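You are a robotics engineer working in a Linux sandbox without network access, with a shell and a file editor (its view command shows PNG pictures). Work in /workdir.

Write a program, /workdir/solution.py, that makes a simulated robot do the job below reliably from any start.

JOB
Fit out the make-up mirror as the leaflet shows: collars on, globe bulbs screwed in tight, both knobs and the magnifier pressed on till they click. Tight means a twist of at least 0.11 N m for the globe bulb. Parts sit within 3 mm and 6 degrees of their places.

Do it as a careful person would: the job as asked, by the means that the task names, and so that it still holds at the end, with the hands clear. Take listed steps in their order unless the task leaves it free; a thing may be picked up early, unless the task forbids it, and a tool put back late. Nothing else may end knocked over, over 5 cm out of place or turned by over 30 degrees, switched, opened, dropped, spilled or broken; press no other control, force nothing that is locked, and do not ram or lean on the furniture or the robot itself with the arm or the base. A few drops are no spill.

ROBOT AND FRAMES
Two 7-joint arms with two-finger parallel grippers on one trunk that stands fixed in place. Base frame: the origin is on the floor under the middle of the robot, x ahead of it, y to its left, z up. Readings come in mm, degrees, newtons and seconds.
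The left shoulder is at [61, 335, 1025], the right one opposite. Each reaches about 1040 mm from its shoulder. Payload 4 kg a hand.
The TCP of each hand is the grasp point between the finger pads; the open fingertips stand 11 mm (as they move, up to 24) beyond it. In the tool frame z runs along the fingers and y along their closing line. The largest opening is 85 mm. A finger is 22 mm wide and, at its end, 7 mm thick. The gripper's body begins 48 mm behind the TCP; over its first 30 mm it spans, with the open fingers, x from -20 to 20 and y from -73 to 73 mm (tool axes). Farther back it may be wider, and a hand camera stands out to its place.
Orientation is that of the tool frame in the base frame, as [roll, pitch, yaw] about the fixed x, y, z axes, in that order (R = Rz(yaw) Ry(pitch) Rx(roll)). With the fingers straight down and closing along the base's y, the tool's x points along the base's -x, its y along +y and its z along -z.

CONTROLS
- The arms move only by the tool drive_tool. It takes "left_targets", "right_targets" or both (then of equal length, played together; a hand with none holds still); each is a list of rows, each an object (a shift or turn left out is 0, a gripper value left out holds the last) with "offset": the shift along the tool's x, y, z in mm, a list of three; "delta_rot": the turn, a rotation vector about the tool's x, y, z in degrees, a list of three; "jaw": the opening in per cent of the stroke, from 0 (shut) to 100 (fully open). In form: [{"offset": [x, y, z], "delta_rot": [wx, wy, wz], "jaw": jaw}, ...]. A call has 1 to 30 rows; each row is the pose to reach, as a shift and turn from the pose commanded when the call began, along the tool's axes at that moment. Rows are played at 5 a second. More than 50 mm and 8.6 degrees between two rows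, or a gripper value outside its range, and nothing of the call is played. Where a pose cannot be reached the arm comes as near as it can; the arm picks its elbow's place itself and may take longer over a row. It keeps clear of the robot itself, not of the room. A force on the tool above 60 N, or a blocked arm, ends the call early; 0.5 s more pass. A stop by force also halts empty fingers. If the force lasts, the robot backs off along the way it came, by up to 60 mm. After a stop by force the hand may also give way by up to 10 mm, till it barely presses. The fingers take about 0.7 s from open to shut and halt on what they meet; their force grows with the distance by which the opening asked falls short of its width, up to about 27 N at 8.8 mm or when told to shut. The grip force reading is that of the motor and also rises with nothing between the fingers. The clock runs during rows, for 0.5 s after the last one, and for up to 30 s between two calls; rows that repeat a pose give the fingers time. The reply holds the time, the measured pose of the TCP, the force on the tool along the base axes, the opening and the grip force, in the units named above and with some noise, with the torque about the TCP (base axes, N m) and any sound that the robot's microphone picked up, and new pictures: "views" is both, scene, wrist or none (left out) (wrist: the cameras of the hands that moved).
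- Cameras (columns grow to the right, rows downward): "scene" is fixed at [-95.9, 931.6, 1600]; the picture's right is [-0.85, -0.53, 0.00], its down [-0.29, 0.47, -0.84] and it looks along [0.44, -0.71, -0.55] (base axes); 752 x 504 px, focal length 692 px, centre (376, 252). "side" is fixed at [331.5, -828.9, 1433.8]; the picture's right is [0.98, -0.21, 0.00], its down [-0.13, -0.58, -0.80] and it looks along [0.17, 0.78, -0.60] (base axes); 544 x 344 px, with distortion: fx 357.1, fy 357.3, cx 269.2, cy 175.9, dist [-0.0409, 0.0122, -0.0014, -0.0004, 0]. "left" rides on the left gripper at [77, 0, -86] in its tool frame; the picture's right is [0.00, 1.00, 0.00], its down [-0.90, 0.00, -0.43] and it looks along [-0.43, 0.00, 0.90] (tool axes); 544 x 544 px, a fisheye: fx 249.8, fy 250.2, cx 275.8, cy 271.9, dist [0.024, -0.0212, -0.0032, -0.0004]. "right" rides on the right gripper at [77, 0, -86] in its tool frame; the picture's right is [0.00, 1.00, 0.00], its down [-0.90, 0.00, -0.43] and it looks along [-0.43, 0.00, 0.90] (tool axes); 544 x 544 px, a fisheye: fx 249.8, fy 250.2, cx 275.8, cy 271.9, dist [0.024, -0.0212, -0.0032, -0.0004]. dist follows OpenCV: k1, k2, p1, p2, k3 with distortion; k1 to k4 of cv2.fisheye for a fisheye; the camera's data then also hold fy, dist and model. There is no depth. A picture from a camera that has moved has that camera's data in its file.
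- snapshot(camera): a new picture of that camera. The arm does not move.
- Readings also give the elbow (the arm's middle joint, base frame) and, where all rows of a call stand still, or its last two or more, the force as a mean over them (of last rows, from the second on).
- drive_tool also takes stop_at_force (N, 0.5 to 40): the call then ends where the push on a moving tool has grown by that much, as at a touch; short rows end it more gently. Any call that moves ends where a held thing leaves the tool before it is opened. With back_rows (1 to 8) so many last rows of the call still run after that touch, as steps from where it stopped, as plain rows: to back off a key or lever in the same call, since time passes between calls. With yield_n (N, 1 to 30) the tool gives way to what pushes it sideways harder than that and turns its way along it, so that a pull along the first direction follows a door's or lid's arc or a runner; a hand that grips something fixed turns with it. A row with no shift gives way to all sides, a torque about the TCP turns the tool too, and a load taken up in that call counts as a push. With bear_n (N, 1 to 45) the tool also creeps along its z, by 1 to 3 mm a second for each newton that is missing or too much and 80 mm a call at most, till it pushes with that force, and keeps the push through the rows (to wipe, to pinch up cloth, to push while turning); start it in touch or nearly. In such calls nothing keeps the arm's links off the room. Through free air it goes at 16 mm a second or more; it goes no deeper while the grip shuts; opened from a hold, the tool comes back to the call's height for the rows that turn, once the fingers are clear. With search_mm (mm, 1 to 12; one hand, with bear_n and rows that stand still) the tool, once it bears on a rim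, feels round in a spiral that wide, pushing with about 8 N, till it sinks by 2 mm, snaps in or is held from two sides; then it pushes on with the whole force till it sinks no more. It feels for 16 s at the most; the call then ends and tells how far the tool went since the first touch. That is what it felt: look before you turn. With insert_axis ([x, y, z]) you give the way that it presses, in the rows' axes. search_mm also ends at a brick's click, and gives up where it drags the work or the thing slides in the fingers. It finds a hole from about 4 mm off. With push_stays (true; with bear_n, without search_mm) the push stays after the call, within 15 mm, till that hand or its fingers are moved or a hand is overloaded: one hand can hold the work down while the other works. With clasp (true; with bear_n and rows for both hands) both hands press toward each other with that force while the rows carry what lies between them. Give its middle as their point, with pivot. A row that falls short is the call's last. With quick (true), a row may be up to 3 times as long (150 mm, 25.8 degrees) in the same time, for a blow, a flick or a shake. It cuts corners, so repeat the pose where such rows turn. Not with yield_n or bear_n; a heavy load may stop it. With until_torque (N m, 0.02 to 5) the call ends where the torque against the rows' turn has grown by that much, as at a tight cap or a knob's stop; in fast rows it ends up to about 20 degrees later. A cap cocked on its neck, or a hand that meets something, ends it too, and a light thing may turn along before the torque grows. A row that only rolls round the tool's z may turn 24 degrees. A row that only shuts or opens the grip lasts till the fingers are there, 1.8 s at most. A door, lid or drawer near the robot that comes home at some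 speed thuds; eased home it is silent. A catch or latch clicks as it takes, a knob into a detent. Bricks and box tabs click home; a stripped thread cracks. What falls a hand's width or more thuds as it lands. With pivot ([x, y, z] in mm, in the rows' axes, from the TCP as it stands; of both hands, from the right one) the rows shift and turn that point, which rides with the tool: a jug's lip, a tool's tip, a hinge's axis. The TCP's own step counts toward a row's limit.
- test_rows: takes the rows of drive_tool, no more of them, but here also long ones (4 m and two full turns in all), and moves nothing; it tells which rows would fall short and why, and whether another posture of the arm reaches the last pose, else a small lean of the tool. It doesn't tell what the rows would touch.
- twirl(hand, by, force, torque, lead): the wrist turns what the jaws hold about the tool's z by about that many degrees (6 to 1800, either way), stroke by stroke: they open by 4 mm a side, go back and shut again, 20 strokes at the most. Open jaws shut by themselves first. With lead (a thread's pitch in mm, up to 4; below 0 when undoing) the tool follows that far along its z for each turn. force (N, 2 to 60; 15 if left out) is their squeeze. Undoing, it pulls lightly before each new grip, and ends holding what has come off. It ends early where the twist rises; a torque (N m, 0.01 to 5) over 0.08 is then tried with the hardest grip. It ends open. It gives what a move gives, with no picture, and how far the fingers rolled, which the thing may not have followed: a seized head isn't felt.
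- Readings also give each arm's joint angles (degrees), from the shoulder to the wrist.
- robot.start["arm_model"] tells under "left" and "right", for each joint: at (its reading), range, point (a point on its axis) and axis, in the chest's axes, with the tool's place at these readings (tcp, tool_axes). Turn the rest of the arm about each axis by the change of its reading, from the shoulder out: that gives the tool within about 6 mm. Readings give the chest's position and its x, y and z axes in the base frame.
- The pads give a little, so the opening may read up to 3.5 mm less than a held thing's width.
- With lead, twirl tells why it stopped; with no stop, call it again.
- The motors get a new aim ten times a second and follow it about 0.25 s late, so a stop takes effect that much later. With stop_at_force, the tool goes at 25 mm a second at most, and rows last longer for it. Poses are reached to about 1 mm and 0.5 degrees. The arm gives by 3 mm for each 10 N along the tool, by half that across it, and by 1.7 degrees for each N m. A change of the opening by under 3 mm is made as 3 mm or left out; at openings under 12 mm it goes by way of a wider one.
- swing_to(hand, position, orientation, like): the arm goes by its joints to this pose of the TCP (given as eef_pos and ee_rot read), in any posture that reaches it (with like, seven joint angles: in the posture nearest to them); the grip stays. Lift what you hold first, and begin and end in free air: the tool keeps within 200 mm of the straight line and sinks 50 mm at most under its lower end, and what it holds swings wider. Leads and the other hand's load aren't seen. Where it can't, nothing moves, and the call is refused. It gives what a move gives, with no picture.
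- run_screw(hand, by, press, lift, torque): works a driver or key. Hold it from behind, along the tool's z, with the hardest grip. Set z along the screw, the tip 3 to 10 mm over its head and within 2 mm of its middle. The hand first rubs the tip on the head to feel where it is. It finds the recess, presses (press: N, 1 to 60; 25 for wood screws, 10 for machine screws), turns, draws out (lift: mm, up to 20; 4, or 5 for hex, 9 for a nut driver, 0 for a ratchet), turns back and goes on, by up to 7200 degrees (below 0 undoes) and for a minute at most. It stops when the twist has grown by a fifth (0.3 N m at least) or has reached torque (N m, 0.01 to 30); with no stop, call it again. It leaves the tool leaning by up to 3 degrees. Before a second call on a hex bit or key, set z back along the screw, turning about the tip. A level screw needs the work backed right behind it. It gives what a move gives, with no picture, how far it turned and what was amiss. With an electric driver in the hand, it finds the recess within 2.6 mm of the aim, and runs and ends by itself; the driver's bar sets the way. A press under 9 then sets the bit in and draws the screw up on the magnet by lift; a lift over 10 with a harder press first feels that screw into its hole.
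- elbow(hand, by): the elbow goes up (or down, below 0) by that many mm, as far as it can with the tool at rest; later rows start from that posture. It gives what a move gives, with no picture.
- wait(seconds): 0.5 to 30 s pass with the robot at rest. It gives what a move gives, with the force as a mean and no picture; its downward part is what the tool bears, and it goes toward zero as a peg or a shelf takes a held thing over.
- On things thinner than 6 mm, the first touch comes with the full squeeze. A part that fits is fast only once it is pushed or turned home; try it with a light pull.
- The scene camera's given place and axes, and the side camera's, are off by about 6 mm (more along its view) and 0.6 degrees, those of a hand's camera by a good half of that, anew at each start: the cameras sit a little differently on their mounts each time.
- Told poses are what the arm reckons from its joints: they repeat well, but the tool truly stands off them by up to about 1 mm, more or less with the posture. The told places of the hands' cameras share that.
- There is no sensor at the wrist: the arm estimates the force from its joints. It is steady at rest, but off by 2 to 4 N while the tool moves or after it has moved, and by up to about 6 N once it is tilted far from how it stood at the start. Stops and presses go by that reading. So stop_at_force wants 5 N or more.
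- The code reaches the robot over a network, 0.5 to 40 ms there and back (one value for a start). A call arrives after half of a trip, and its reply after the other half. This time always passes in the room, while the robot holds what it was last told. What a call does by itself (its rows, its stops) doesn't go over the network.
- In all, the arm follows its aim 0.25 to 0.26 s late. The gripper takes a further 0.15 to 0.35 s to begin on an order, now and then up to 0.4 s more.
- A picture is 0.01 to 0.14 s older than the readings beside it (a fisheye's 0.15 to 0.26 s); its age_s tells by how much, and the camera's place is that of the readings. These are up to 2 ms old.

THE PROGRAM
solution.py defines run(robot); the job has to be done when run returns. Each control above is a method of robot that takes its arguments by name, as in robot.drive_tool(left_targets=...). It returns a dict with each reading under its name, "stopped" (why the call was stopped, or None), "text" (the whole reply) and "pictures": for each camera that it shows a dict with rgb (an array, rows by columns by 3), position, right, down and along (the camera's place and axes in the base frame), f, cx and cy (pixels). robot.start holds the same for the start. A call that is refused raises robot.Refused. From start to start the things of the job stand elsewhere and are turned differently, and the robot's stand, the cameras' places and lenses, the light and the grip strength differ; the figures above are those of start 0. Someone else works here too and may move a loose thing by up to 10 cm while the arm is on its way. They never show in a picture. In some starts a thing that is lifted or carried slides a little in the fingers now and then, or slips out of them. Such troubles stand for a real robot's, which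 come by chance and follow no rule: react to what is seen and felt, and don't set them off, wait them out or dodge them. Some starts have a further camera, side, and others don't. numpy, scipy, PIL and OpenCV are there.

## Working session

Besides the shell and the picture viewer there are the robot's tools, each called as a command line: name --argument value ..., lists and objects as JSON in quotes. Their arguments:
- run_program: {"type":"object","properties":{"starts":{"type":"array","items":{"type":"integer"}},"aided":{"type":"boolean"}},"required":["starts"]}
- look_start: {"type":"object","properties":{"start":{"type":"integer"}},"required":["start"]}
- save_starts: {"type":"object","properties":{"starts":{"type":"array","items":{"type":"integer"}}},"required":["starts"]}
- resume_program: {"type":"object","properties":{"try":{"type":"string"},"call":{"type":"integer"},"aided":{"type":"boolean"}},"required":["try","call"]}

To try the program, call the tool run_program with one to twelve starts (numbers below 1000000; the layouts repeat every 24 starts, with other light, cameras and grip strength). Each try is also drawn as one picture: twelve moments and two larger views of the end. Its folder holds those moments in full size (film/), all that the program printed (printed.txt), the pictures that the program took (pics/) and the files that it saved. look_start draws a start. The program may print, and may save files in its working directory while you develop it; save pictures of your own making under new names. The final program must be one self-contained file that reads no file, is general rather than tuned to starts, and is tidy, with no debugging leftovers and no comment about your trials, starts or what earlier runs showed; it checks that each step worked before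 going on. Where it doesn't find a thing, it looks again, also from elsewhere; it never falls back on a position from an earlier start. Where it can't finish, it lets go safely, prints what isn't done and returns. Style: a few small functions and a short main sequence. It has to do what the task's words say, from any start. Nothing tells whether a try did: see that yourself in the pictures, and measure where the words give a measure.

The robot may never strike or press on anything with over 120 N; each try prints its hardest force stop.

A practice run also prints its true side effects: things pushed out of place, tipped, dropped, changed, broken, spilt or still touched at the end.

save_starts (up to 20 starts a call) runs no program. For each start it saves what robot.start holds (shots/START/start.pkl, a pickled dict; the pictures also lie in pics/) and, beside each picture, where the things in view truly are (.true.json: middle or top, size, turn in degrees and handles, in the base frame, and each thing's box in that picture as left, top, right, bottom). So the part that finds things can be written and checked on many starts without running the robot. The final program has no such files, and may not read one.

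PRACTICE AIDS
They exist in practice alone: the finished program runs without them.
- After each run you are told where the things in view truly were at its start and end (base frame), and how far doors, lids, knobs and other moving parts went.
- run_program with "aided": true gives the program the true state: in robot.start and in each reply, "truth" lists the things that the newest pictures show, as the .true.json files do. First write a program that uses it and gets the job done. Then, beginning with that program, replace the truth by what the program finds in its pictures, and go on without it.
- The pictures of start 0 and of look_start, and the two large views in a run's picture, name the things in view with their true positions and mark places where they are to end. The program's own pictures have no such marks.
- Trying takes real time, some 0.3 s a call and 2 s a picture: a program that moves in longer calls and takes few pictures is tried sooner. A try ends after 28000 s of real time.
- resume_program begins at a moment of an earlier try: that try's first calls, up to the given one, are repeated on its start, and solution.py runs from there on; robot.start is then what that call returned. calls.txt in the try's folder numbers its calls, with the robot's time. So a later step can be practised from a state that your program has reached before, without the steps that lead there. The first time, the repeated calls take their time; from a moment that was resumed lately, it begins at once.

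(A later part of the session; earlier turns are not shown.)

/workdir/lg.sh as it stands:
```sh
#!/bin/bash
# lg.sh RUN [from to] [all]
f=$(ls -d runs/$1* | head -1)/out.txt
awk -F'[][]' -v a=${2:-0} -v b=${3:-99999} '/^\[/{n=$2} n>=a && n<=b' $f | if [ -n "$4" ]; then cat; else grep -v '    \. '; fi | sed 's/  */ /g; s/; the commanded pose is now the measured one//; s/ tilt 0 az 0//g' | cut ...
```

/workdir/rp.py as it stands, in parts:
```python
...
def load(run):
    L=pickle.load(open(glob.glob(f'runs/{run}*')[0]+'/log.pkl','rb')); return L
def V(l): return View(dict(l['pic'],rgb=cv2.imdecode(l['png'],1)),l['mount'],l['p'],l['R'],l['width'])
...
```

run_program --starts '[0,1,2,5,8,14]' --aided true

```text
start 0: the program ran to its end; ended at 1768 s after 1109 calls; force stops 0; side effects: none; picture: runs/016_start0/film.png
truly, at the start (base frame, mm): make-up mirror middle [625.0, 20.0, 827.0], turned -90.0 degrees; brass collar middle [515.0, 235.0, 811.0], turned -90.0 degrees; brass collar middle [515.0, 300.0, 811.0], turned -90.0 degrees; brass collar middle [580.0, 235.0, 811.0], turned -90.0 degrees; brass collar middle [580.0, 300.0, 811.0], turned -90.0 degrees; brass collar middle [638.0, 250.0, 811.0], turned -137.0 degrees; brass collar middle [651.0, 314.0, 811.0], turned 26.0 degrees; globe bulb middle [523.0, -219.0, 841.0], turned -90.0 degrees; globe bulb middle [585.0, -219.0, 841.0], turned -90.0 degrees; globe bulb middle [647.0, -219.0, 841.0], turned -90.0 degrees; globe bulb middle [606.0, -435.0, 817.0], turned 28.0 degrees; globe bulb middle [585.0, -281.0, 841.0], turned -90.0 degrees; globe bulb middle [510.0, -442.0, 817.0], turned 137.0 degrees; dimmer knob middle [526.0, 414.0, 814.0], turned -123.0 degrees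; dimmer knob middle [655.0, 370.0, 814.0], turned -90.0 degrees; spot magnifier middle [582.0, 370.0, 815.0], turned -90.0 degrees
truly, at the end (base frame, mm): make-up mirror middle [627.0, 19.0, 827.0], turned -90.0 degrees; brass collar middle [572.0, 137.0, 839.0], turned -104.0 degrees; brass collar middle [572.0, -99.0, 839.0], turned -131.0 degrees; brass collar middle [646.0, 137.0, 839.0], turned -99.0 degrees; brass collar middle [648.0, -98.0, 839.0], turned -130.0 degrees; brass collar middle [721.0, 138.0, 839.0], turned -147.0 degrees; brass collar middle [723.0, -98.0, 839.0], turned -4.0 degrees; globe bulb middle [648.0, -99.0, 867.0], turned 101.0 degrees; globe bulb middle [572.0, 137.0, 867.0], turned 132.0 degrees; globe bulb middle [723.0, -99.0, 867.0], turned 114.0 degrees; globe bulb middle [722.0, 137.0, 867.0], turned -49.0 degrees; globe bulb middle [573.0, -99.0, 867.0], turned 103.0 degrees; globe bulb middle [647.0, 137.0, 867.0], turned -158.0 degrees; dimmer knob middle [527.0, 81.0, 842.0], turned 137.0 degrees; dimmer knob middle [527.0, -43.0, 842.0], turned -180.0 degrees; spot magnifier middle [529.0, 19.0, 843.0], turned -120.0 degrees

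start 1: the program ran to its end; ended at 1992 s after 1225 calls; force stops 0; side effects: none; picture: runs/016_start1/film.png
truly, at the start (base frame, mm): make-up mirror middle [725.0, -80.0, 827.0], turned -90.0 degrees; brass collar middle [615.0, 135.0, 811.0], turned -90.0 degrees; brass collar middle [615.0, 200.0, 811.0], turned -90.0 degrees; brass collar middle [680.0, 135.0, 811.0], turned -90.0 degrees; brass collar middle [673.0, 190.0, 811.0], turned 92.0 degrees; brass collar middle [759.0, 112.0, 811.0], turned -35.0 degrees; brass collar middle [745.0, 200.0, 811.0], turned -90.0 degrees; globe bulb middle [667.0, -259.0, 822.0], turned 127.0 degrees; globe bulb middle [685.0, -319.0, 841.0], turned -90.0 degrees; globe bulb middle [747.0, -319.0, 841.0], turned -90.0 degrees; globe bulb middle [707.0, -490.0, 817.0], turned -149.0 degrees; globe bulb middle [685.0, -381.0, 841.0], turned -90.0 degrees; globe bulb middle [653.0, -447.0, 822.0], turned 10.0 degrees; dimmer knob middle [768.0, 324.0, 811.0], turned -8.0 degrees; dimmer knob middle [755.0, 270.0, 814.0], turned -90.0 degrees; spot magnifier middle [682.0, 270.0, 815.0], turned -90.0 degrees
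truly, at the end (base frame, mm): make-up mirror middle [725.0, -81.0, 827.0], turned -90.0 degrees; brass collar middle [670.0, 36.0, 839.0], turned -101.0 degrees; brass collar middle [671.0, -199.0, 839.0], turned -118.0 degrees; brass collar middle [745.0, 36.0, 839.0], turned -80.0 degrees; brass collar middle [745.0, -199.0, 839.0], turned 62.0 degrees; brass collar middle [820.0, 36.0, 839.0], turned -34.0 degrees; brass collar middle [820.0, -200.0, 839.0], turned -117.0 degrees; globe bulb middle [670.0, -199.0, 867.0], turned -9.0 degrees; globe bulb middle [820.0, -199.0, 867.0], turned 102.0 degrees; globe bulb middle [745.0, 37.0, 867.0], turned 122.0 degrees; globe bulb middle [820.0, 37.0, 867.0], turned 107.0 degrees; globe bulb middle [745.0, -199.0, 867.0], turned 101.0 degrees; globe bulb middle [670.0, 37.0, 867.0], turned 104.0 degrees; dimmer knob middle [625.0, -19.0, 842.0], turned -96.0 degrees; dimmer knob middle [625.0, -143.0, 842.0], turned -169.0 degrees; spot magnifier middle [627.0, -81.0, 843.0], turned -120.0 degrees

start 2: the program ran to its end; ended at 2164 s after 1487 calls; force stops 0; side effects: none; picture: runs/016_start2/film.png
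truly, at the start (base frame, mm): make-up mirror middle [673.0, -74.0, 827.0], turned -90.0 degrees; brass collar middle [562.0, 141.0, 811.0], turned -90.0 degrees; brass collar middle [562.0, 206.0, 811.0], turned -90.0 degrees; brass collar middle [627.0, 141.0, 811.0], turned -90.0 degrees; brass collar middle [627.0, 206.0, 811.0], turned -90.0 degrees; brass collar middle [692.0, 141.0, 811.0], turned -90.0 degrees; brass collar middle [692.0, 206.0, 811.0], turned -90.0 degrees; globe bulb middle [571.0, -313.0, 841.0], turned -90.0 degrees; globe bulb middle [633.0, -313.0, 841.0], turned -90.0 degrees; globe bulb middle [695.0, -313.0, 841.0], turned -90.0 degrees; globe bulb middle [530.0, -423.0, 820.0], turned 166.0 degrees; globe bulb middle [654.0, -452.0, 822.0], turned 23.0 degrees; globe bulb middle [695.0, -375.0, 841.0], turned -90.0 degrees; dimmer knob middle [626.0, 326.0, 812.0], turned -81.0 degrees; dimmer knob middle [708.0, 290.0, 814.0], turned 43.0 degrees; spot magnifier middle [629.0, 276.0, 815.0], turned -90.0 degrees
truly, at the end (base frame, mm): make-up mirror middle [673.0, -77.0, 827.0], turned -90.0 degrees; brass collar middle [617.0, 40.0, 839.0], turned -101.0 degrees; brass collar middle [618.0, -195.0, 839.0], turned -118.0 degrees; brass collar middle [692.0, 40.0, 839.0], turned -90.0 degrees; brass collar middle [694.0, -196.0, 839.0], turned -119.0 degrees; brass collar middle [767.0, 41.0, 839.0], turned -75.0 degrees; brass collar middle [769.0, -194.0, 839.0], turned -117.0 degrees; globe bulb middle [693.0, -195.0, 867.0], turned 104.0 degrees; globe bulb middle [617.0, 40.0, 867.0], turned 134.0 degrees; globe bulb middle [768.0, -195.0, 867.0], turned 104.0 degrees; globe bulb middle [692.0, 41.0, 867.0], turned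 27.0 degrees; globe bulb middle [767.0, 41.0, 867.0], turned 18.0 degrees; globe bulb middle [618.0, -196.0, 867.0], turned 102.0 degrees; dimmer knob middle [573.0, -140.0, 842.0], turned -140.0 degrees; dimmer knob middle [572.0, -16.0, 842.0], turned -42.0 degrees; spot magnifier middle [575.0, -78.0, 843.0], turned -89.0 degrees

start 5: the program ran to its end; ended at 3061 s after 2181 calls; force stops 0; side effects: none; picture: runs/016_start5/film.png
truly, at the start (base frame, mm): make-up mirror middle [675.0, -30.0, 827.0], turned -90.0 degrees; brass collar middle [565.0, 185.0, 811.0], turned -90.0 degrees; brass collar middle [565.0, 250.0, 811.0], turned -90.0 degrees; brass collar middle [622.0, 195.0, 811.0], turned -170.0 degrees; brass collar middle [630.0, 250.0, 811.0], turned -90.0 degrees; brass collar middle [730.0, 225.0, 811.0], turned -176.0 degrees; brass collar middle [633.0, 368.0, 811.0], turned 126.0 degrees; globe bulb middle [573.0, -269.0, 841.0], turned -90.0 degrees; globe bulb middle [635.0, -269.0, 841.0], turned -90.0 degrees; globe bulb middle [708.0, -222.0, 827.0], turned 22.0 degrees; globe bulb middle [721.0, -409.0, 822.0], turned 148.0 degrees; globe bulb middle [579.0, -468.0, 817.0], turned -20.0 degrees; globe bulb middle [697.0, -331.0, 841.0], turned -90.0 degrees; dimmer knob middle [539.0, 298.0, 814.0], turned 134.0 degrees; dimmer knob middle [740.0, 270.0, 814.0], turned -9.0 degrees; spot magnifier middle [720.0, 341.0, 815.0], turned -167.0 degrees
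truly, at the end (base frame, mm): make-up mirror middle [676.0, -32.0, 827.0], turned -90.0 degrees; brass collar middle [620.0, 86.0, 839.0], turned -95.0 degrees; brass collar middle [695.0, -150.0, 839.0], turned -118.0 degrees; brass collar middle [696.0, 85.0, 839.0], turned -139.0 degrees; brass collar middle [770.0, -151.0, 839.0], turned -111.0 degrees; brass collar middle [771.0, 86.0, 839.0], turned 122.0 degrees; brass collar middle [621.0, -150.0, 839.0], turned 85.0 degrees; globe bulb middle [621.0, 86.0, 867.0], turned 123.0 degrees; globe bulb middle [696.0, 86.0, 867.0], turned 113.0 degrees; globe bulb middle [696.0, -150.0, 867.0], turned 144.0 degrees; globe bulb middle [771.0, 86.0, 867.0], turned 18.0 degrees; globe bulb middle [665.0, 76.0, 855.0], turned -12.0 degrees; globe bulb middle [771.0, -150.0, 867.0], turned 106.0 degrees; dimmer knob middle [576.0, -94.0, 842.0], turned 95.0 degrees; dimmer knob middle [576.0, 30.0, 842.0], turned 11.0 degrees; spot magnifier middle [578.0, -32.0, 843.0], turned 154.0 degrees
Stopped: a bulb could not be fitted. Not done: bulb

start 8: the program ran to its end; ended at 2081 s after 1216 calls; force stops 0; side effects: none; picture: runs/016_start8/film.png
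truly, at the start (base frame, mm): make-up mirror middle [625.0, -30.0, 827.0], turned -90.0 degrees; brass collar middle [554.0, 194.0, 811.0], turned 179.0 degrees; brass collar middle [515.0, 250.0, 811.0], turned -90.0 degrees; brass collar middle [614.0, 181.0, 811.0], turned 156.0 degrees; brass collar middle [580.0, 250.0, 811.0], turned -90.0 degrees; brass collar middle [671.0, 198.0, 811.0], turned 5.0 degrees; brass collar middle [657.0, 303.0, 811.0], turned 30.0 degrees; globe bulb middle [500.0, -202.0, 821.0], turned 94.0 degrees; globe bulb middle [585.0, -269.0, 841.0], turned -90.0 degrees; globe bulb middle [647.0, -269.0, 841.0], turned -90.0 degrees; globe bulb middle [495.0, -388.0, 825.0], turned -58.0 degrees; globe bulb middle [564.0, -391.0, 822.0], turned -135.0 degrees; globe bulb middle [715.0, -316.0, 822.0], turned 25.0 degrees; dimmer knob middle [507.0, 305.0, 814.0], turned -9.0 degrees; dimmer knob middle [691.0, 360.0, 814.0], turned 54.0 degrees; spot magnifier middle [573.0, 332.0, 815.0], turned 155.0 degrees
truly, at the end (base frame, mm): make-up mirror middle [624.0, -32.0, 827.0], turned -90.0 degrees; brass collar middle [569.0, 86.0, 839.0], turned 168.0 degrees; brass collar middle [645.0, -150.0, 839.0], turned -117.0 degrees; brass collar middle [643.0, 86.0, 839.0], turned 157.0 degrees; brass collar middle [720.0, -150.0, 839.0], turned -118.0 degrees; brass collar middle [719.0, 87.0, 839.0], turned -5.0 degrees; brass collar middle [569.0, -150.0, 839.0], turned -10.0 degrees; globe bulb middle [500.0, -202.0, 821.0], turned 94.0 degrees; globe bulb middle [645.0, -150.0, 867.0], turned 101.0 degrees; globe bulb middle [720.0, -149.0, 867.0], turned 105.0 degrees; globe bulb middle [569.0, 86.0, 867.0], turned 24.0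 degrees; globe bulb middle [644.0, 86.0, 867.0], turned 50.0 degrees; globe bulb middle [719.0, 87.0, 867.0], turned -55.0 degrees; dimmer knob middle [525.0, -94.0, 842.0], turned -97.0 degrees; dimmer knob middle [524.0, 30.0, 842.0], turned -36.0 degrees; spot magnifier middle [526.0, -32.0, 843.0], turned 116.0 degrees
Stopped: a bulb could not be fitted. Not done: bulb

start 14: the program ran to its end; ended at 2040 s after 1222 calls; force stops 0; side effects: none; picture: runs/016_start14/film.png
truly, at the start (base frame, mm): make-up mirror middle [725.0, -80.0, 827.0], turned -90.0 degrees; brass collar middle [615.0, 135.0, 811.0], turned -90.0 degrees; brass collar middle [615.0, 200.0, 811.0], turned -90.0 degrees; brass collar middle [682.0, 111.0, 811.0], turned 149.0 degrees; brass collar middle [781.0, 262.0, 811.0], turned -3.0 degrees; brass collar middle [772.0, 109.0, 811.0], turned -47.0 degrees; brass collar middle [745.0, 200.0, 811.0], turned -90.0 degrees; globe bulb middle [623.0, -319.0, 841.0], turned -90.0 degrees; globe bulb middle [685.0, -319.0, 841.0], turned -90.0 degrees; globe bulb middle [737.0, -270.0, 827.0], turned 152.0 degrees; globe bulb middle [680.0, -496.0, 828.0], turned -102.0 degrees; globe bulb middle [685.0, -381.0, 841.0], turned -90.0 degrees; globe bulb middle [606.0, -446.0, 822.0], turned -69.0 degrees; dimmer knob middle [623.0, 326.0, 811.0], turned -139.0 degrees; dimmer knob middle [750.0, 321.0, 812.0], turned -134.0 degrees; spot magnifier middle [714.0, 260.0, 815.0], turned 6.0 degrees
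truly, at the end (base frame, mm): make-up mirror middle [725.0, -82.0, 827.0], turned -90.0 degrees; brass collar middle [670.0, 36.0, 839.0], turned -99.0 degrees; brass collar middle [746.0, -200.0, 839.0], turned -119.0 degrees; brass collar middle [744.0, 36.0, 839.0], turned 129.0 degrees; brass collar middle [670.0, -200.0, 839.0], turned -29.0 degrees; brass collar middle [819.0, 37.0, 839.0], turned -16.0 degrees; brass collar middle [821.0, -199.0, 839.0], turned -119.0 degrees; globe bulb middle [744.0, 36.0, 867.0], turned 122.0 degrees; globe bulb middle [819.0, 36.0, 867.0], turned 125.0 degrees; globe bulb middle [746.0, -200.0, 867.0], turned 105.0 degrees; globe bulb middle [671.0, -200.0, 867.0], turned 135.0 degrees; globe bulb middle [821.0, -200.0, 867.0], turned 104.0 degrees; globe bulb middle [669.0, 36.0, 867.0], turned 175.0 degrees; dimmer knob middle [625.0, -144.0, 842.0], turned 129.0 degrees; dimmer knob middle [625.0, -20.0, 842.0], turned -175.0 degrees; spot magnifier middle [627.0, -82.0, 843.0], turned -24.0 degrees
```

```bash
cd /workdir; for s in 0 1 2 5 8 14; do echo == $s; ./lg.sh 016_start$s/ | grep -E 'TROUBLE|> lay_out|> press|Traceback|real ' | awk '{$1=$1};1' | cut -c1-90 | head -24; done
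```

```text
== 0
== 1
== 2
== 5
== 8
== 14awk: fatal: cannot open file `runs/016_start0/calls.txt/out.txt' for reading: Not a directory
awk: fatal: cannot open file `runs/016_start1/calls.txt/out.txt' for reading: Not a directory
awk: fatal: cannot open file `runs/016_start2/calls.txt/out.txt' for reading: Not a directory
awk: fatal: cannot open file `runs/016_start5/calls.txt/out.txt' for reading: Not a directory
awk: fatal: cannot open file `runs/016_start8/calls.txt/out.txt' for reading: Not a directory
awk: fatal: cannot open file `runs/016_start14/calls.txt/out.txt' for reading: Not a directory
```

```bash
cd /workdir && sed -i 's|f=$(ls -d runs/$1\* . head -1)/out.txt|f=$(ls -d runs/${1/:/_start} runs/$1_* 2>/dev/null \| head -1)/out.txt|' lg.sh && sed -i "s|glob.glob(f'runs/{run}\*')\[0\]|(glob.glob('runs/'+run.replace(':','_start'))+glob.glob(f'runs/{run}_*'))[0]|" rp.py && for s in 0 1 2 5 8 14; do echo == $s; ./lg.sh 016:$s | grep -E 'TROUBLE|> lay_out|> press|Traceback|real ' | cut -c1-90 | head -24; done
```

```text
== 0
[225] TROUBLE the collar is not in the fingers
[1109] real 861 cpu 97
== 1
[986] > lay_out <bulb [ 679.4 -257.1 825.3] tilt 76 az 6 s 0.54> <bulb [ 671.3 -198.9 886.
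[993] TROUBLE the fingers met something on their way down
[1028] > lay_out <bulb [ 679.1 -256.7 824.8] tilt 77 az 7 s 0.55> <bulb [ 671.1 -198.9 886
[1035] TROUBLE the fingers met something on their way down
[1070] > lay_out <bulb [ 679. -256.7 824.8] tilt 77 az 7 s 0.54> <bulb [ 671. -198.7 886. 
[1199] TROUBLE the bulb is not at its place
[1225] real 1054 cpu 149
== 2
[92] TROUBLE the knob is not in the fingers
[215] TROUBLE the left hand met something
[1076] TROUBLE the bulb is not at its place
[1203] TROUBLE no loose bulb was found
[1357] TROUBLE no loose bulb was found
[1462] TROUBLE the bulb is not at its place
[1487] real 1107 cpu 164
== 5
[232] TROUBLE the collar is no longer where it was
[572] TROUBLE the bulb is not at its place
[948] > lay_out <bulb [ 712.6 -211.7 823.4] tilt 162 az -3 s 0.53> <bulb [ 696.8 -150.5 88
[948] TROUBLE a bulb lies where it cannot be gripped
[984] > lay_out <bulb [ 712.4 -211.7 823.2] tilt 164 az -3 s 0.52> <bulb [ 696.8 -150.5 88
[984] TROUBLE a bulb lies where it cannot be gripped
[1019] > lay_out <bulb [ 712.5 -211.6 823.5] tilt 113 az 70 s 0.50> <bulb [ 696.7 -150.4 8
[1267] TROUBLE no loose bulb was found
[1432] TROUBLE no loose bulb was found
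[1544] > lay_out <bulb [667.3 63.5 852.7] tilt 99 az -82 s 0.30> <bulb [ 621.3 -150.5 886.
[1544] TROUBLE a bulb lies where it cannot be gripped
[1580] > lay_out <bulb [667.2 63.4 852.6] tilt 165 az -14 s 0.31> <bulb [ 621.2 -150.4 886
[1580] TROUBLE a bulb lies where it cannot be gripped
[1674] TROUBLE no loose bulb was found
[1845] TROUBLE no loose bulb was found
[2002] TROUBLE no loose bulb was found
[2154] TROUBLE no loose bulb was found
[2180] TROUBLE a bulb could not be fitted
[2181] real 1788 cpu 471
== 8
[954] > lay_out <bulb [ 511.4 -204.6 825.2] tilt 76 az -8 s 0.51> <bulb [ 570. -151.4 886.
[954] TROUBLE a bulb lies where it cannot be gripped
[986] > lay_out <bulb [ 511.6 -204.4 824.3] tilt 77 az -8 s 0.50> <bulb [ 569.7 -151.1 886
[986] TROUBLE a bulb lies where it cannot be gripped
[1020] > lay_out <bulb [ 511.5 -204.8 825.1] tilt 77 az -9 s 0.48> <bulb [ 569.5 -151. 886
[1020] TROUBLE a bulb lies where it cannot be gripped
[1054] > lay_out <bulb [ 511.6 -204.8 825. ] tilt 76 az -9 s 0.50> <bulb [ 569.3 -150.9 88
[1054] TROUBLE a bulb lies where it cannot be gripped
[1088] > lay_out <bulb [ 511.4 -204.6 824.4] tilt 75 az -9 s 0.52> <bulb [ 569.5 -150.9 88
[1088] TROUBLE a bulb lies where it cannot be gripped
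[1121] > lay_out <bulb [ 511.6 -204.9 824.5] tilt 75 az -9 s 0.51> <bulb [ 569.5 -150.9 88
[1121] TROUBLE a bulb lies where it cannot be gripped
[1156] > lay_out <bulb [ 511.8 -204.5 824.3] tilt 77 az -8 s 0.53> <bulb [ 569.5 -150.7 88
[1156] TROUBLE a bulb lies where it cannot be gripped
[1190] > lay_out <bulb [ 511.6 -204.7 824. ] tilt 76 az -9 s 0.50> <bulb [ 569.3 -150.8 88
[1190] TROUBLE a bulb lies where it cannot be gripped
[1215] TROUBLE a bulb could not be fitted
[1216] real 1258 cpu 400
== 14
[75] > press magnifier(-98, 0)
[657] > lay_out <bulb [ 595.4 -445.9 824.8] tilt 80 az 171 s 0.62> <bulb [669.7 37.7 886. 
[909] > lay_out <bulb [ 739. -259. 825.3] tilt 112 az 83 s 0.57> <bulb [ 745.5 -200.1 886.
[1042] > lay_out <bulb [ 686.1 -504.8 819.6] tilt 132 az -55 s 0.60> <bulb [ 670.5 -200.5 
[1092] TROUBLE the bulb is not at its place
[1196] TROUBLE the bulb is not at its place
[1222] real 1080 cpu 140
```

```bash
cd /workdir && W=250 ./lg.sh 016:0 214 265 all | grep -v '^ <' | head -22; ./lg.sh 016:0 226 270 | head -20; echo; W=250 ./lg.sh 016:2 84 97 all; echo; W=250 ./lg.sh 016:2 205 222 all
```

```text
[214] . drive l 4 t 311.5 [419.8, 317.3, 935.3] w 85.2 F [-2.8 -1.3 0.9] Mz 0.17 q [ 20 6 23 126 -11 35 24]
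[215] . drive l 2 t 312.4 [418.9, 316.6, 935.2] w 85.2 F [-2.6 -0.7 0.7] Mz 0.26 q [ 20 6 23 126 -11 34 23]
[216] . drive l 1 t 313.1 [418.9, 316.7, 935.3] w 85.2 F [-2.6 -0.7 0.8] Mz 0.25 q [ 20 6 23 126 -11 34 23]
[217] < scan 
[217] > pick (<collar [514.8 234.7 811.5] s 0.66>, left, <grip tilt 10 w 36 c 0.1>, R(lean 10 to -10 yaw -10), R(lean 10 to -20 yaw -20))
[218] . drive l 1 t 317.7 [419.1, 316.7, 935.1] w 48.4 F [-2.7 -0.3 0.2] Mz 0.15 q [ 20 6 23 126 -11 34 24]
[219] . drive l 4 t 319.1 [512.7, 234.9, 934.4] w 48.4 F [-3.4 0.6 -0.2] Mz 0.14 q [ 30 22 24 104 -12 46 10]
[220] . drive l 3 t 320.2 [513.5, 235.6, 876.3] w 48.4 F [-2.6 0.5 0.9] Mz 0.11 q [ 27 27 21 109 -16 37 13]
[221] . drive l 1 t 320.9 [513.6, 235.5, 876.8] w 48.4 F [-2.7 0.5 0.6] Mz 0.11 q [ 27 27 21 109 -16 37 13]
[222] refine pick pic [36] <collar [515.1 234.2 811.5] s 0.62> moved [ 0.2 -0.5 0. ] 0.0 truth-seen [-0.1 0.8 -0.5] tilt 0
[223] . drive l 2 t 321.9 [513.8, 234.6, 856.2] w 48.4 F [-2. 0.6 -0.7] Mz 0.1 q [ 26 29 20 110 -18 33 14]
[224] . drive l 20 {'stop_at_force': 10} t 326.4 [513.6, 234.6, 831.3] w 48.4 F [-1.4 1.5 -1. ] Mz 0.18 q [ 24 32 18 112 -19 29 16]
[225] . drive l 1 t 327.9 [513.6, 234.7, 831.3] w 0.0 F [-1.4 1.5 -1. ] Mz 0.19 q [ 24 32 18 112 -19 29 16]
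[225] TROUBLE the collar is not in the fingers
[225] > recover
[226] . drive l 1 t 329.2 [513.6, 234.7, 831.3] w 12.1 F [-1.3 1.5 -1. ] Mz 0.17 q [ 24 32 18 112 -19 29 16]
[227] . drive l 3 t 330.3 [513.8, 234.5, 876.8] w 12.1 F [-0.2 1.2 -1.4] Mz 0.0 q [ 28 27 22 109 -17 37 14]
[227] > overview left 70
[227] < overview ([618. 61.2 976.2], R(lean 15 to -28 yaw -98))
[228] . drive l 4 t 331.6 [513.4, 234.8, 976.5] w 12.1 F [-1. 0.6 0.2] Mz 0.2 q [ 31 18 25 100 -10 53 8]
[229] . drive l 14 t 335.0 [618.4, 60.9, 974.5] w 12.1 F [-2.5 2.1 0.4] Mz 0.21 q [26 35 2 73 -2 57 74]
[230] . drive l 2 t 335.9 [618.3, 60.9, 977.3] w 12.1 F [-2.9 1.8 -0.8] Mz 0.06 q [26 35 2 73 -2 58 74]
[227] > overview left 70
[227] < overview ([618. 61.2 976.2], R(lean 15 to -28 yaw -98))
[232] > overview left 0
[232] < overview ([592.5 48. 971.9], R(lean 15 to -28 yaw -28))
[236] > overview left -70
[236] < overview ([595.4 19.5 976.2], R(lean 15 to -28 yaw 42))
[241] register [37, 38, 39] [625.2 19.5 0.4] moved [-0.2 0.2 0.2] n 19 [ 4.7 1.1 -4.6 -0.5 0.1 -0.2]
[241] > scan [569.3 137.1 839.5]
[250] < scan 
 <collar [573.5 220.2 811.2] s 0.63> 
 <collar [514.8 234.7 811.5] s 0.66>
[250] > put_on collar(-55, 118)
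[250] > scan [573.5 220.2 811.2]
[260] < scan 
 <collar [514.7 299.6 811.4] s 0.67> 
 <collar [651.1 314.7 810.6] s 0.65> 
 <collar [579.6 300.1 810.9] s 0.65> 
 <collar [574.4 219.8 810.5] s 0.63>
[260] > pick (<collar [574.4 219.8 810.5] s 0.63>, left, <grip tilt 10 w 36 c 0.1>, R(lean 10 to -10 yaw -10), R(lean 10 to -20 yaw -20))
[265] refine pick pic [44] <collar [574.1 219.2 810.5] s 0.61> moved [-0.3 -0.6 0. ] 0.0 truth-seen [-0.1 0.8 0.5] tilt 0

[84] < scan 
 <collar [627.3 205.5 811.8] s 0.65> 
 <collar [692.1 205.5 811.4] s 0.63> 
 <knob [708.1 289.6 814. ] s 0.63> 
 <knob [625.9 325.9 811.6] tilt 20 az 89 s 0.62>
[84] > pick (<knob [708.1 289.6 814. ] s 0.63>, left, <grip tilt 15 w 23.0 c 0.1>, R(lean 15 to 0 yaw 0), R(lean 15 to -90 yaw -90))
[85] . drive l 1 t 131.9 [601.2, 356.8, 934.8] w 34.8 F [0.3 0.1 0.5] Mz -0.09 q [-4 28 1 94 -4 44 10]
[86] . drive l 4 t 133.4 [705.6, 289.4, 935.0] w 34.8 F [ 0.5 -1.1 2. ] Mz -0.13 q [ 6 40 4 70 -2 54 -2]
[87] . drive l 3 t 134.5 [705.7, 289.5, 882.4] w 34.8 F [-0.7 -0.9 1. ] Mz 0.0 q [ 6 44 4 75 -2 47 -2]
[88] . drive l 1 t 135.2 [705.7, 289.6, 882.8] w 34.8 F [-0.8 -1. 0.9] Mz 0.01 q [ 6 44 4 75 -2 47 -2]
[89] refine pick pic [16] <knob [708.1 289.6 814. ] s 0.67> moved [-0.1 0. 0. ] 0.0 truth-seen [-0.1 0.4 -0. ] tilt 0
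[90] . drive l 2 t 136.3 [705.4, 290.2, 862.7] w 34.8 F [ 0.7 -1.1 2.1] Mz -0.05 q [ 6 45 4 76 -3 44 -2]
[91] . drive l 20 {'stop_at_force': 10} t 140.8 [705.3, 290.2, 837.1] w 34.8 F [-0.3 -0.5 1.4] Mz 0.0 q [ 6 47 4 77 -3 41 -2]
[92] . drive l 1 t 142.1 [705.3, 290.1, 837.3] w 0.0 F [0.7 0.9 2.3] Mz -0.04 q [ 6 47 4 78 -2 41 -2]
[92] TROUBLE the knob is not in the fingers
[92] > recover
[93] . drive l 1 t 143.2 [705.3, 290.1, 837.3] w 12.0 F [0.7 0.9 2.3] Mz -0.05 q [ 6 47 4 78 -2 41 -2]
[94] . drive l 3 t 144.4 [705.4, 290.1, 882.2] w 12.0 F [0.8 0.2 0.7] Mz -0.04 q [ 6 43 4 75 -2 47 -2]
[94] > overview left 70
[94] < overview ([669. -30.8 976.2], R(lean 15 to -33 yaw -103))
[95] . drive l 4 t 145.8 [705.3, 290.5, 976.2] w 12.0 F [-0.6 0.5 1. ] Mz -0.03 q [ 6 38 4 66 -2 60 -3]
[96] . drive l 16 t 149.5 [669.8, -31.0, 977.2] w 12.0 F [0.8 0.2 0. ] Mz -0.08 q [ 24 50 -19 46 15 71 66]
[97] . drive l 2 t 150.4 [669.3, -30.5, 977.1] w 12.0 F [ 0.7 -0.6 0.4] Mz -0.01 q [ 23 50 -19 47 15 70 66]

[205] . drive l 1 t 294.4 [603.4, 230.0, 935.4] w 85.2 F [-0.3 -0.1 0.6] Mz 0.0 q [ 6 29 -5 92 1 45 6]
[206] < scan 
 <collar [627.2 205.6 811.4] s 0.69> 
 <collar [627.2 140.5 810.8] s 0.64> 
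 <collar [692.3 140.5 811. ] s 0.63> 
 <collar [692.2 205.8 811.1] s 0.62> 
 <collar [562.2 140.1 810.9] s 0.60>
[206] > pick (<collar [692.3 140.5 811. ] s 0.63>, left, <grip tilt 25 w 36 c 0.4>, R(lean 25 to -20 yaw -20), R(lean 25 to -20 yaw -20))
[207] . drive l 1 t 300.2 [603.4, 230.0, 935.4] w 48.3 F [-0.3 -0.1 0.5] Mz 0.0 q [ 6 29 -5 92 1 45 6]
[208] . drive l 4 t 301.7 [688.0, 141.8, 935.2] w 48.3 F [1. 0.7 1.8] Mz -0.17 q [13 36 -5 82 2 37 2]
[209] . drive l 3 t 302.8 [689.0, 142.5, 877.4] w 48.3 F [ 0.9 -0.1 1.9] Mz 0.05 q [12 41 -5 86 2 28 2]
[210] . drive l 1 t 303.6 [689.0, 142.3, 877.6] w 48.3 F [ 1. -0.1 1.9] Mz 0.04 q [13 41 -5 86 2 28 2]
[211] refine pick pic [36] <collar [691.8 140.4 811. ] s 0.61> moved [-0.4 -0.2 0. ] 0.0 truth-seen [0.2 0.6 0. ] tilt 0
[212] . drive l 2 t 304.6 [687.4, 141.8, 856.3] w 48.3 F [ 1.1 -0.6 2.1] Mz -0.13 q [13 42 -4 87 3 26 2]
[213] . drive l 20 {'stop_at_force': 10} t 309.1 [687.7, 141.7, 831.7] w 48.3 F [-0.3 -0.1 0.7] Mz 0.04 q [13 45 -4 88 3 22 2]
[214] . drive l 1 t 310.8 [687.9, 141.9, 831.7] w 35.7 F [-0.5 -0.2 1.7] Mz 0.06 q [13 45 -4 88 3 22 2]
[215] . drive l 3 t 312.1 [687.5, 141.7, 884.5] w 0.0 F [0.3 0.4 0.4] Mz -0.04 q [13 40 -5 86 3 30 2] !! stopped in row 3 (left hand): the held thing left the tool
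[215] TROUBLE the left hand met something
[215] > recover
[216] . drive l 1 t 313.2 [687.5, 141.7, 884.6] w 12.0 F [0.2 0.4 0.5] Mz -0.03 q [13 40 -5 86 3 30 2]
[217] . drive l 3 t 314.4 [687.8, 141.4, 929.8] w 12.0 F [ 0.9 -0.7 1.6] Mz -0.07 q [13 37 -5 82 2 36 2]
[217] > overview left 70
[217] < overview ([668.9 -30.6 976.2], R(lean 15 to -33 yaw -103))
[218] . drive l 3 t 315.5 [687.2, 141.4, 976.5] w 12.0 F [-0.3 -0.7 1.1] Mz -0.04 q [13 34 -5 78 2 43 2]
[219] . drive l 13 t 318.6 [669.6, -30.6, 975.3] w 12.0 F [0.6 0.1 0.9] Mz -0.15 q [ 22 50 -22 46 18 71 64]
[220] . drive l 2 t 319.6 [668.7, -29.9, 976.4] w 12.0 F [0.7 0.5 1.1] Mz -0.19 q [ 22 50 -22 46 18 71 64]
[221] . drive l 1 t 320.3 [668.7, -29.9, 976.1] w 12.0 F [0.6 0.4 1.1] Mz -0.19 q [ 22 50 -22 46 18 71 64]
[222] > overview left 0
[222] < overview ([642.5 -41.8 971.9], R(lean 15 to -33 yaw -33))
```

```bash
cd /workdir && for s in 0 1 2 5 8 14; do echo == $s; ./lg.sh 016:$s | grep 'refine line_up' | sed -E 's/refine line_up pic //; s/\[ ?[0-9.]+ +-?[0-9.]+ +[0-9.]+ ?\]//' | awk '{t=$NF; if (t>2 || /bulb/) print}' | cut -c1-130; done
```

```text
== 0
[128] [22] <knob  tilt 3 az 47 s 0.51> moved [-0.1 -0.3 -1.2] 3.4 truth-seen [0.5 0.2 0. ] tilt 3
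[433] [71] <bulb  tilt 0 az 130 s 0.25> moved [ 1.2 0.7 -0.9] 0.0 truth-seen [3.1 1.8 1.3] tilt 14
[553] [78] <bulb  tilt 0 az 40 s 0.33> moved [ 1. 0.3 -0.4] 0.0 truth-seen [-0.2 1.4 -0. ] tilt 2
[669] [85] <bulb  tilt 0 az 121 s 0.14> moved [ 2.6 -2.6 -4. ] 0.0 truth-seen [-3.4 3.7 3. ] tilt 0
[784] [92] <bulb  tilt 0 az 166 s 0.16> moved [-1.4 -4. -4.6] 0.0 truth-seen [1. 5.2 3.4] tilt 0
[902] [99] <bulb  tilt 0 az 110 s 0.28> moved [-0.7 -0.8 -0.3] 0.0 truth-seen [0. 1.5 0.3] tilt 0
[1016] [106] <bulb  tilt 0 az -70 s 0.22> moved [-0.7 -0.3 -1.6] 0.0 truth-seen [ 0.3 1. -0.9] tilt 0
== 1
[394] [63] <bulb  tilt 0 az -60 s 0.24> moved [0.8 0.6 0.8] 0.0 truth-seen [-0.7 -0.1 -2. ] tilt 1
[536] [70] <bulb  tilt 0 az 90 s 0.29> moved [-0.2 -0.2 -1.8] 0.0 truth-seen [-0.3 0.4 -0.2] tilt 0
[654] [77] <bulb  tilt 0 az -170 s 0.25> moved [-1.2 1.4 0.2] 0.0 truth-seen [ 1.5 -1.4 -0.1] tilt 3
[767] [84] <bulb  tilt 0 az 129 s 0.26> moved [ 0.3 -0. -2.2] 0.0 truth-seen [-0.3 -0.1 -0. ] tilt 1
[886] [91] <bulb  tilt 0 az 54 s 0.23> moved [-0.3 -0.2 -1.2] 0.0 truth-seen [0.2 0.4 0.7] tilt 0
[1107] [117] <bulb  tilt 0 az 73 s 0.32> moved [ 1.1 0.2 -1.3] 0.0 truth-seen [-0.3 -0.5 0.8] tilt 2
== 2
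[151] [27] <knob  tilt 6 az 60 s 0.51> moved [-0.4 -0.6 -0.1] 5.5 truth-seen [ 0. 0. -0.2] tilt 5
[494] [81] <bulb  tilt 0 az -60 s 0.28> moved [-0.6 -0.8 -1.5] 0.0 truth-seen [1.5 0.2 0.7] tilt 2
[611] [88] <bulb  tilt 0 az 30 s 0.24> moved [2.7 4.6 0.5] 0.0 truth-seen [ 0.1 -4.7 -0.7] tilt 2
[726] [95] <bulb  tilt 0 az -150 s 0.12> moved [ 2.2 -4.3 -0.3] 0.0 truth-seen [-1.5 3.9 -0.1] tilt 4
[839] [102] <bulb  tilt 0 az 128 s 0.19> moved [ 2. 3.9 -2.6] 0.0 truth-seen [-1.3 -4.1 1.6] tilt 0
[952] [109] <bulb  tilt 0 az -52 s 0.10> moved [2.3 4.3 0.9] 0.0 truth-seen [-0.8 -4.6 -1.2] tilt 0
[1064] [116] <bulb  tilt 0 az -80 s 0.14> moved [ 0.1 -0.1 -0.3] 0.0 truth-seen [ 0.7 -0.9 -0.6] tilt 0
== 5
[173] [29] <collar  tilt 4 az -142 s 0.38> moved [-0. -1.1 0.4] 3.6 truth-seen [-0.4 1. -1.7] tilt 5
[379] [62] <collar  tilt 3 az 86 s 0.42> moved [-1.3 -0.9 0.1] 3.4 truth-seen [ 0.3 1.9 -0.1] tilt 4
[443] [73] <bulb  tilt 0 az 120 s 0.28> moved [ 0.9 -0.2 -1.7] 0.0 truth-seen [-1.1 0.4 1.4] tilt 2
[559] [80] <bulb  tilt 0 az -134 s 0.32> moved [ 6.3 2.9 -2.3] 0.0 truth-seen [-8.8 0.6 1.7] tilt 19
[620] [90] <bulb  tilt 0 az 30 s 0.29> moved [ 0.1 -0.3 -0.2] 0.0 truth-seen [-0.4 -0.1 0.8] tilt 0
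[734] [97] <bulb  tilt 0 az -140 s 0.27> moved [-0.7 -1.7 -1.1] 0.0 truth-seen [-0.6 0.4 1.6] tilt 0
[849] [104] <bulb  tilt 0 az 158 s 0.25> moved [-1.7 -0.7 -0.5] 0.0 truth-seen [ 0.2 -0.5 1.6] tilt 7
[1119] [142] <bulb  tilt 0 az -151 s 0.22> moved [0.3 0.4 0.2] 0.0 truth-seen [-0.5 -0.6 0.3] tilt 2
== 8
[389] [63] <bulb  tilt 0 az 120 s 0.27> moved [ 1.7 1.3 -2.5] 0.0 truth-seen [-0.1 1. 1.8] tilt 1
[508] [70] <bulb  tilt 0 az 66 s 0.34> moved [ 1.1 1.2 -3.3] 0.0 truth-seen [-0.4 0.7 2.8] tilt 1
[624] [77] <bulb  tilt 0 az 7 s 0.29> moved [ 0.7 0.5 -2.1] 0.0 truth-seen [0.3 1.4 1.3] tilt 4
[740] [84] <bulb  tilt 0 az -116 s 0.22> moved [ 0. -0.3 -2.6] 0.0 truth-seen [1.1 1.8 1. ] tilt 0
[852] [91] <bulb  tilt 0 az 64 s 0.27> moved [-0.3 -0.3 -3.5] 0.0 truth-seen [1.7 1.8 0.9] tilt 0
== 14
[106] [17] <knob  tilt 6 az -4 s 0.48> moved [-0.6 -1.1 -0.4] 5.4 truth-seen [ 0.8 -0.2 2.1] tilt 4
[432] [69] <bulb  tilt 0 az -150 s 0.30> moved [-0.3 -0.6 -0.1] 0.0 truth-seen [-0.4 1.7 -0.2] tilt 0
[552] [76] <bulb  tilt 0 az -127 s 0.27> moved [-1. -1.6 -1.6] 0.0 truth-seen [-1. 1.6 0.8] tilt 0
[693] [86] <bulb  tilt 0 az 10 s 0.24> moved [0.3 2.9 0.5] 0.0 truth-seen [-1.3 -2.3 -0.4] tilt 2
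[809] [93] <bulb  tilt 0 az -170 s 0.32> moved [-0.4 -0.1 -1.8] 0.0 truth-seen [0.4 0.6 0.4] tilt 0
[945] [103] <bulb  tilt 0 az -10 s 0.26> moved [-0.1 -0.6 0.9] 0.0 truth-seen [-1.1 1. -0.3] tilt 2
[1078] [113] <bulb  tilt 0 az 60 s 0.17> moved [-0.7 0.6 0.8] 0.0 truth-seen [-0.6 1.5 -0.6] tilt 2
```

```bash
cd /workdir && python rp.py 016:2 70 81 88 95 102 109 116 && cp v/a.png v/b.png && ./lg.sh 016:2 215 260 | grep -v overview | head -30; W=260 ./lg.sh 016:5 552 572 all | grep -v overview; W=260 ./lg.sh 016:0 425 445 all | grep -v overview
```

```text
[215] TROUBLE the left hand met something
[215] > recover
[231] register [37, 38, 39] [672.9 -74.4 0.1] moved [-0.1 0.1 -0. ] n 19 [ 1.8 -0.5 5.7 -0.4 -0.1 -0.1]
[231] > scan [767.7 43.7 839.5]
[240] < scan 
 <collar [699.2 153.5 812.3] s 0.67>
[240] > put_on collar(95, 118)
[240] > scan [699.2 153.5 812.3]
[249] < scan 
 <collar [627.3 205.7 811.3] s 0.67> 
 <collar [627.5 140.5 810.9] s 0.66> 
 <collar [698.5 153.8 811.3] s 0.64> 
 <collar [692.2 206.2 811.1] s 0.64>
[249] > pick (<collar [698.5 153.8 811.3] s 0.64>, left, <grip tilt 25 w 36 c 0.4>, R(lean 25 to -40 yaw -40), R(lean 25 to -20 yaw -20))
[254] refine pick pic [44] <collar [698.7 153.5 811.3] s 0.63> moved [ 0.2 -0.3 0. ] 0.0 truth-seen [ 0.3 0.5 -0.3] tilt 0
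[552] refine pick pic [79] <bulb [ 584.4 -478.4 819.3] tilt 75 az -41 s 0.58> moved [-1. 0.7 0. ] 0.0 truth-seen [3.4 2.8 0.8] tilt 77
[553] . drive r 2 t 811.0 [587.3, -483.5, 856.2] w 52.1 F [-0.7 -2.4 1.3] Mz -0.16 q [-30 56 -14 58 -4 84 -15]
[554] . drive r 20 {'stop_at_force': 10} t 815.5 [588.0, -483.7, 831.6] w 52.1 F [-0.9 -1.5 0.7] Mz 0.06 q [-30 58 -14 59 -4 81 -14]
[555] . drive r 1 t 817.1 [588.0, -483.7, 831.6] w 39.5 F [-0.8 -1.5 0.9] Mz 0.06 q [-30 58 -14 59 -4 81 -14]
[556] . drive r 3 t 818.3 [587.6, -483.9, 921.3] w 39.5 F [ 1.4 -3.4 0.3] Mz 0.0 q [-30 52 -14 53 -5 92 -16]
[557] . drive r 14 t 821.6 [642.6, 59.3, 920.4] w 39.5 F [ 0. -1.8 -1.2] Mz 0.15 q [ 36 39 1 106 -12 -20 8]
[558] . drive r 1 t 822.3 [643.0, 59.0, 920.3] w 39.5 F [ 0.2 -1.9 -0.8] Mz 0.18 q [ 36 39 1 106 -12 -20 8]
[559] register [80] [676. -31.2 -0. ] moved [ 0.8 0.1 -0.7] n 3 
[559] refine line_up pic [80] <bulb [658.8 67.4 910.3] tilt 0 az -134 s 0.32> moved [ 6.3 2.9 -2.3] 0.0 truth-seen [-8.8 0.6 1.7] tilt 19
[560] . drive r 2 t 823.6 [680.1, 78.8, 920.4] w 39.5 F [-2.5 -0.2 -2.1] Mz -0.09 q [ 36 42 2 97 -12 -14 8]
[561] . drive r 2 t 824.5 [680.7, 77.7, 906.5] w 39.5 F [-1.6 -0.8 -0.2] Mz -0.06 q [ 36 44 1 97 -12 -16 8]
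[562] . drive r 20 {'stop_at_force': 6} t 829.1 [681.1, 78.0, 900.6] w 39.5 F [-1.3 -1.5 4.9] Mz 0.28 q [ 35 45 1 97 -12 -18 8]
[563] . drive r 10 {'bear_n': 9, 'search_mm': 5} t 847.1 [672.1, 87.7, 882.6] w 39.5 F [0.5 0.6 0.9] Mz 0.08 q [ 30 47 -6 98 -4 -21 7] !! the right tool went since the first touch: [-8.8, 9.4, -18.0] stopped in row 10 (right hand): it sank and bears again, or 
[564] . drive r 20 {'stop_at_force': 6} t 850.0 [672.5, 87.9, 882.4] w 39.5 F [ 0.9 -0.1 1. ] Mz 0.1 q [ 29 47 -7 99 -4 -22 7] !! stopped in row 12 (right hand): the force on the tool changed by as much as was asked; the commanded pose now lies on the row's li
[565] . drive r 1 t 851.1 [672.5, 88.0, 882.4] w 51.5 F [ 1.3 -0.5 -1.2] Mz 0.18 q [ 29 47 -7 98 -4 -21 7]
[566] . drive r 3 t 852.2 [672.6, 87.7, 927.4] w 51.5 F [ 0.2 0.5 -0.8] Mz 0.06 q [ 30 42 -6 97 -5 -15 7]
[566] > inspect right bulb(20, 118)
[567] . drive r 1 t 853.3 [672.7, 87.8, 927.6] w 85.1 F [ 1.6 0.1 -1.7] Mz 0.09 q [ 30 42 -5 97 -5 -15 7]
[568] . drive r 2 t 854.4 [672.4, 88.2, 972.2] w 85.1 F [-0.2 -2.7 -1. ] Mz 0.23 q [31 38 -5 96 -6 -9 7]
[569] . drive r 8 t 856.5 [641.9, -57.5, 971.4] w 85.1 F [ 0.4 -0.1 -1.6] Mz 0.08 q [27 38 4 68 -3 59 3]
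[570] . drive r 2 t 857.4 [641.9, -57.3, 971.1] w 85.1 F [ 0.5 0. -1.6] Mz 0.07 q [27 38 4 68 -3 59 3]
[571] . drive r 1 t 858.1 [641.9, -57.3, 971.2] w 85.1 F [ 0.3 -0.2 -1.5] Mz 0.08 q [27 38 4 68 -3 59 3]
[572] register [81] [676. -31.4 -0. ] moved [-0. -0.2 -0. ] n 9 
[572] refine inspect pic [81] <bulb [696.2 85.8 859.8] s 0.15> moved [ 0.2 -0.8 -26.2] 0.0 truth-seen [-35.2 5.2 2.2] tilt 77
[572] TROUBLE the bulb is not at its place
[572] > recover
[425] . drive r 1 t 586.6 [614.0, -451.5, 877.3] w 52.4 F [ 1.7 -3.1 -1.9] Mz -0.14 q [-23 61 -8 44 -10 96 -48]
[426] refine pick pic [70] <bulb [ 611. -446.3 819.7] tilt 91 az -66 s 0.47> moved [-0. 0.2 0. ] 0.0 truth-seen [-0.2 0.3 -2.9] tilt 77
[427] . drive r 2 t 587.5 [614.2, -451.2, 856.0] w 52.1 F [ 1.6 -1.7 0.2] Mz 0.05 q [-23 62 -8 45 -10 94 -48]
[428] . drive r 20 {'stop_at_force': 10} t 592.1 [614.4, -451.4, 832.3] w 52.1 F [ 2.1 -1.6 0.2] Mz 0.11 q [-23 63 -7 47 -10 91 -47]
[429] . drive r 1 t 594.1 [614.4, -451.5, 832.4] w 39.7 F [ 2.1 -1.6 0.4] Mz 0.1 q [-23 63 -7 47 -10 91 -47]
[430] . drive r 3 t 595.2 [614.3, -451.8, 914.5] w 39.7 F [ 0.2 -2.9 0.2] Mz -0.02 q [-23 59 -7 40 -10 101 -49]
[431] . drive r 20 t 599.9 [674.1, 103.1, 914.2] w 39.7 F [-2. -3.4 -0.9] Mz -0.11 q [ 15 51 -28 101 -5 -33 27]
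[432] . drive r 1 t 600.6 [674.3, 102.8, 914.2] w 39.7 F [-1.9 -3.4 -0.9] Mz -0.11 q [ 15 51 -28 101 -5 -32 26]
[433] register [71] [625.5 19.9 0.5] moved [0. 0. 0.] n 0 
[433] refine line_up pic [71] <bulb [684.8 111.2 907.7] tilt 0 az 130 s 0.25> moved [ 1.2 0.7 -0.9] 0.0 truth-seen [3.1 1.8 1.3] tilt 14
[434] . drive r 2 t 601.9 [708.7, 130.4, 914.3] w 39.7 F [-1.9 -3.1 -1.7] Mz 0.01 q [ 18 54 -26 91 -7 -27 27]
[435] . drive r 2 t 602.8 [708.8, 130.2, 903.7] w 39.7 F [ 0.9 -3.7 -0.7] Mz 0.33 q [ 18 55 -26 91 -6 -28 27]
[436] . drive r 20 {'stop_at_force': 6} t 606.6 [708.9, 130.0, 898.4] w 39.7 F [-0.6 -2.3 1.1] Mz 0.08 q [ 18 56 -26 91 -6 -28 27] !! stopped in row 16 (right hand): the force on the tool changed by as much as was asked; the commanded pose now lies on the row'
[437] . drive r 10 {'bear_n': 9, 'search_mm': 5} t 623.9 [704.5, 128.3, 892.7] w 39.1 F [0.8 2.2 5.9] Mz 0.13 q [ 18 56 -25 93 -5 -31 26] !! the right tool went since the first touch: [-4.4, -1.7, -5.2]
[438] . drive r 20 {'stop_at_force': 6} t 627.2 [704.8, 128.7, 892.4] w 39.1 F [ 0.7 -2.7 0.5] Mz 0.07 q [ 18 56 -25 93 -5 -32 25] !! stopped in row 14 (right hand): the force on the tool changed by as much as was asked; the commanded pose now lies on the row'
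[439] . drive r 1 t 628.3 [704.7, 128.7, 892.3] w 51.5 F [-0.2 -2.9 -0.2] Mz 0.04 q [ 18 56 -25 93 -5 -32 25]
[440] . drive r 3 t 629.4 [704.5, 128.7, 937.6] w 51.5 F [-3. -2.9 -1.4] Mz -0.25 q [ 18 51 -25 93 -7 -27 25]
[440] > inspect right bulb(95, 118)
[441] . drive r 1 t 630.5 [704.5, 128.7, 937.7] w 85.2 F [-3. -2.9 -1.4] Mz -0.25 q [ 18 51 -25 93 -7 -27 25]
[442] . drive r 2 t 631.4 [705.2, 128.7, 972.2] w 85.2 F [-0.7 -3.3 -1.8] Mz 0.0 q [ 19 47 -24 92 -9 -23 25]
[443] . drive r 9 t 633.7 [593.6, -11.9, 971.7] w 85.2 F [ 0.4 -2. -0.1] Mz 0.04 q [ 39 35 15 74 -11 57 9]
[444] . drive r 2 t 634.6 [593.8, -10.5, 971.5] w 85.2 F [ 2.3 -0.8 -0.1] Mz 0.07 q [ 39 36 15 73 -11 58 8]
[445] . drive r 1 t 635.4 [593.8, -10.5, 971.7] w 85.2 F [ 2.3 -0.8 -0.1] Mz 0.08 q [ 39 36 15 73 -11 58 8]
```

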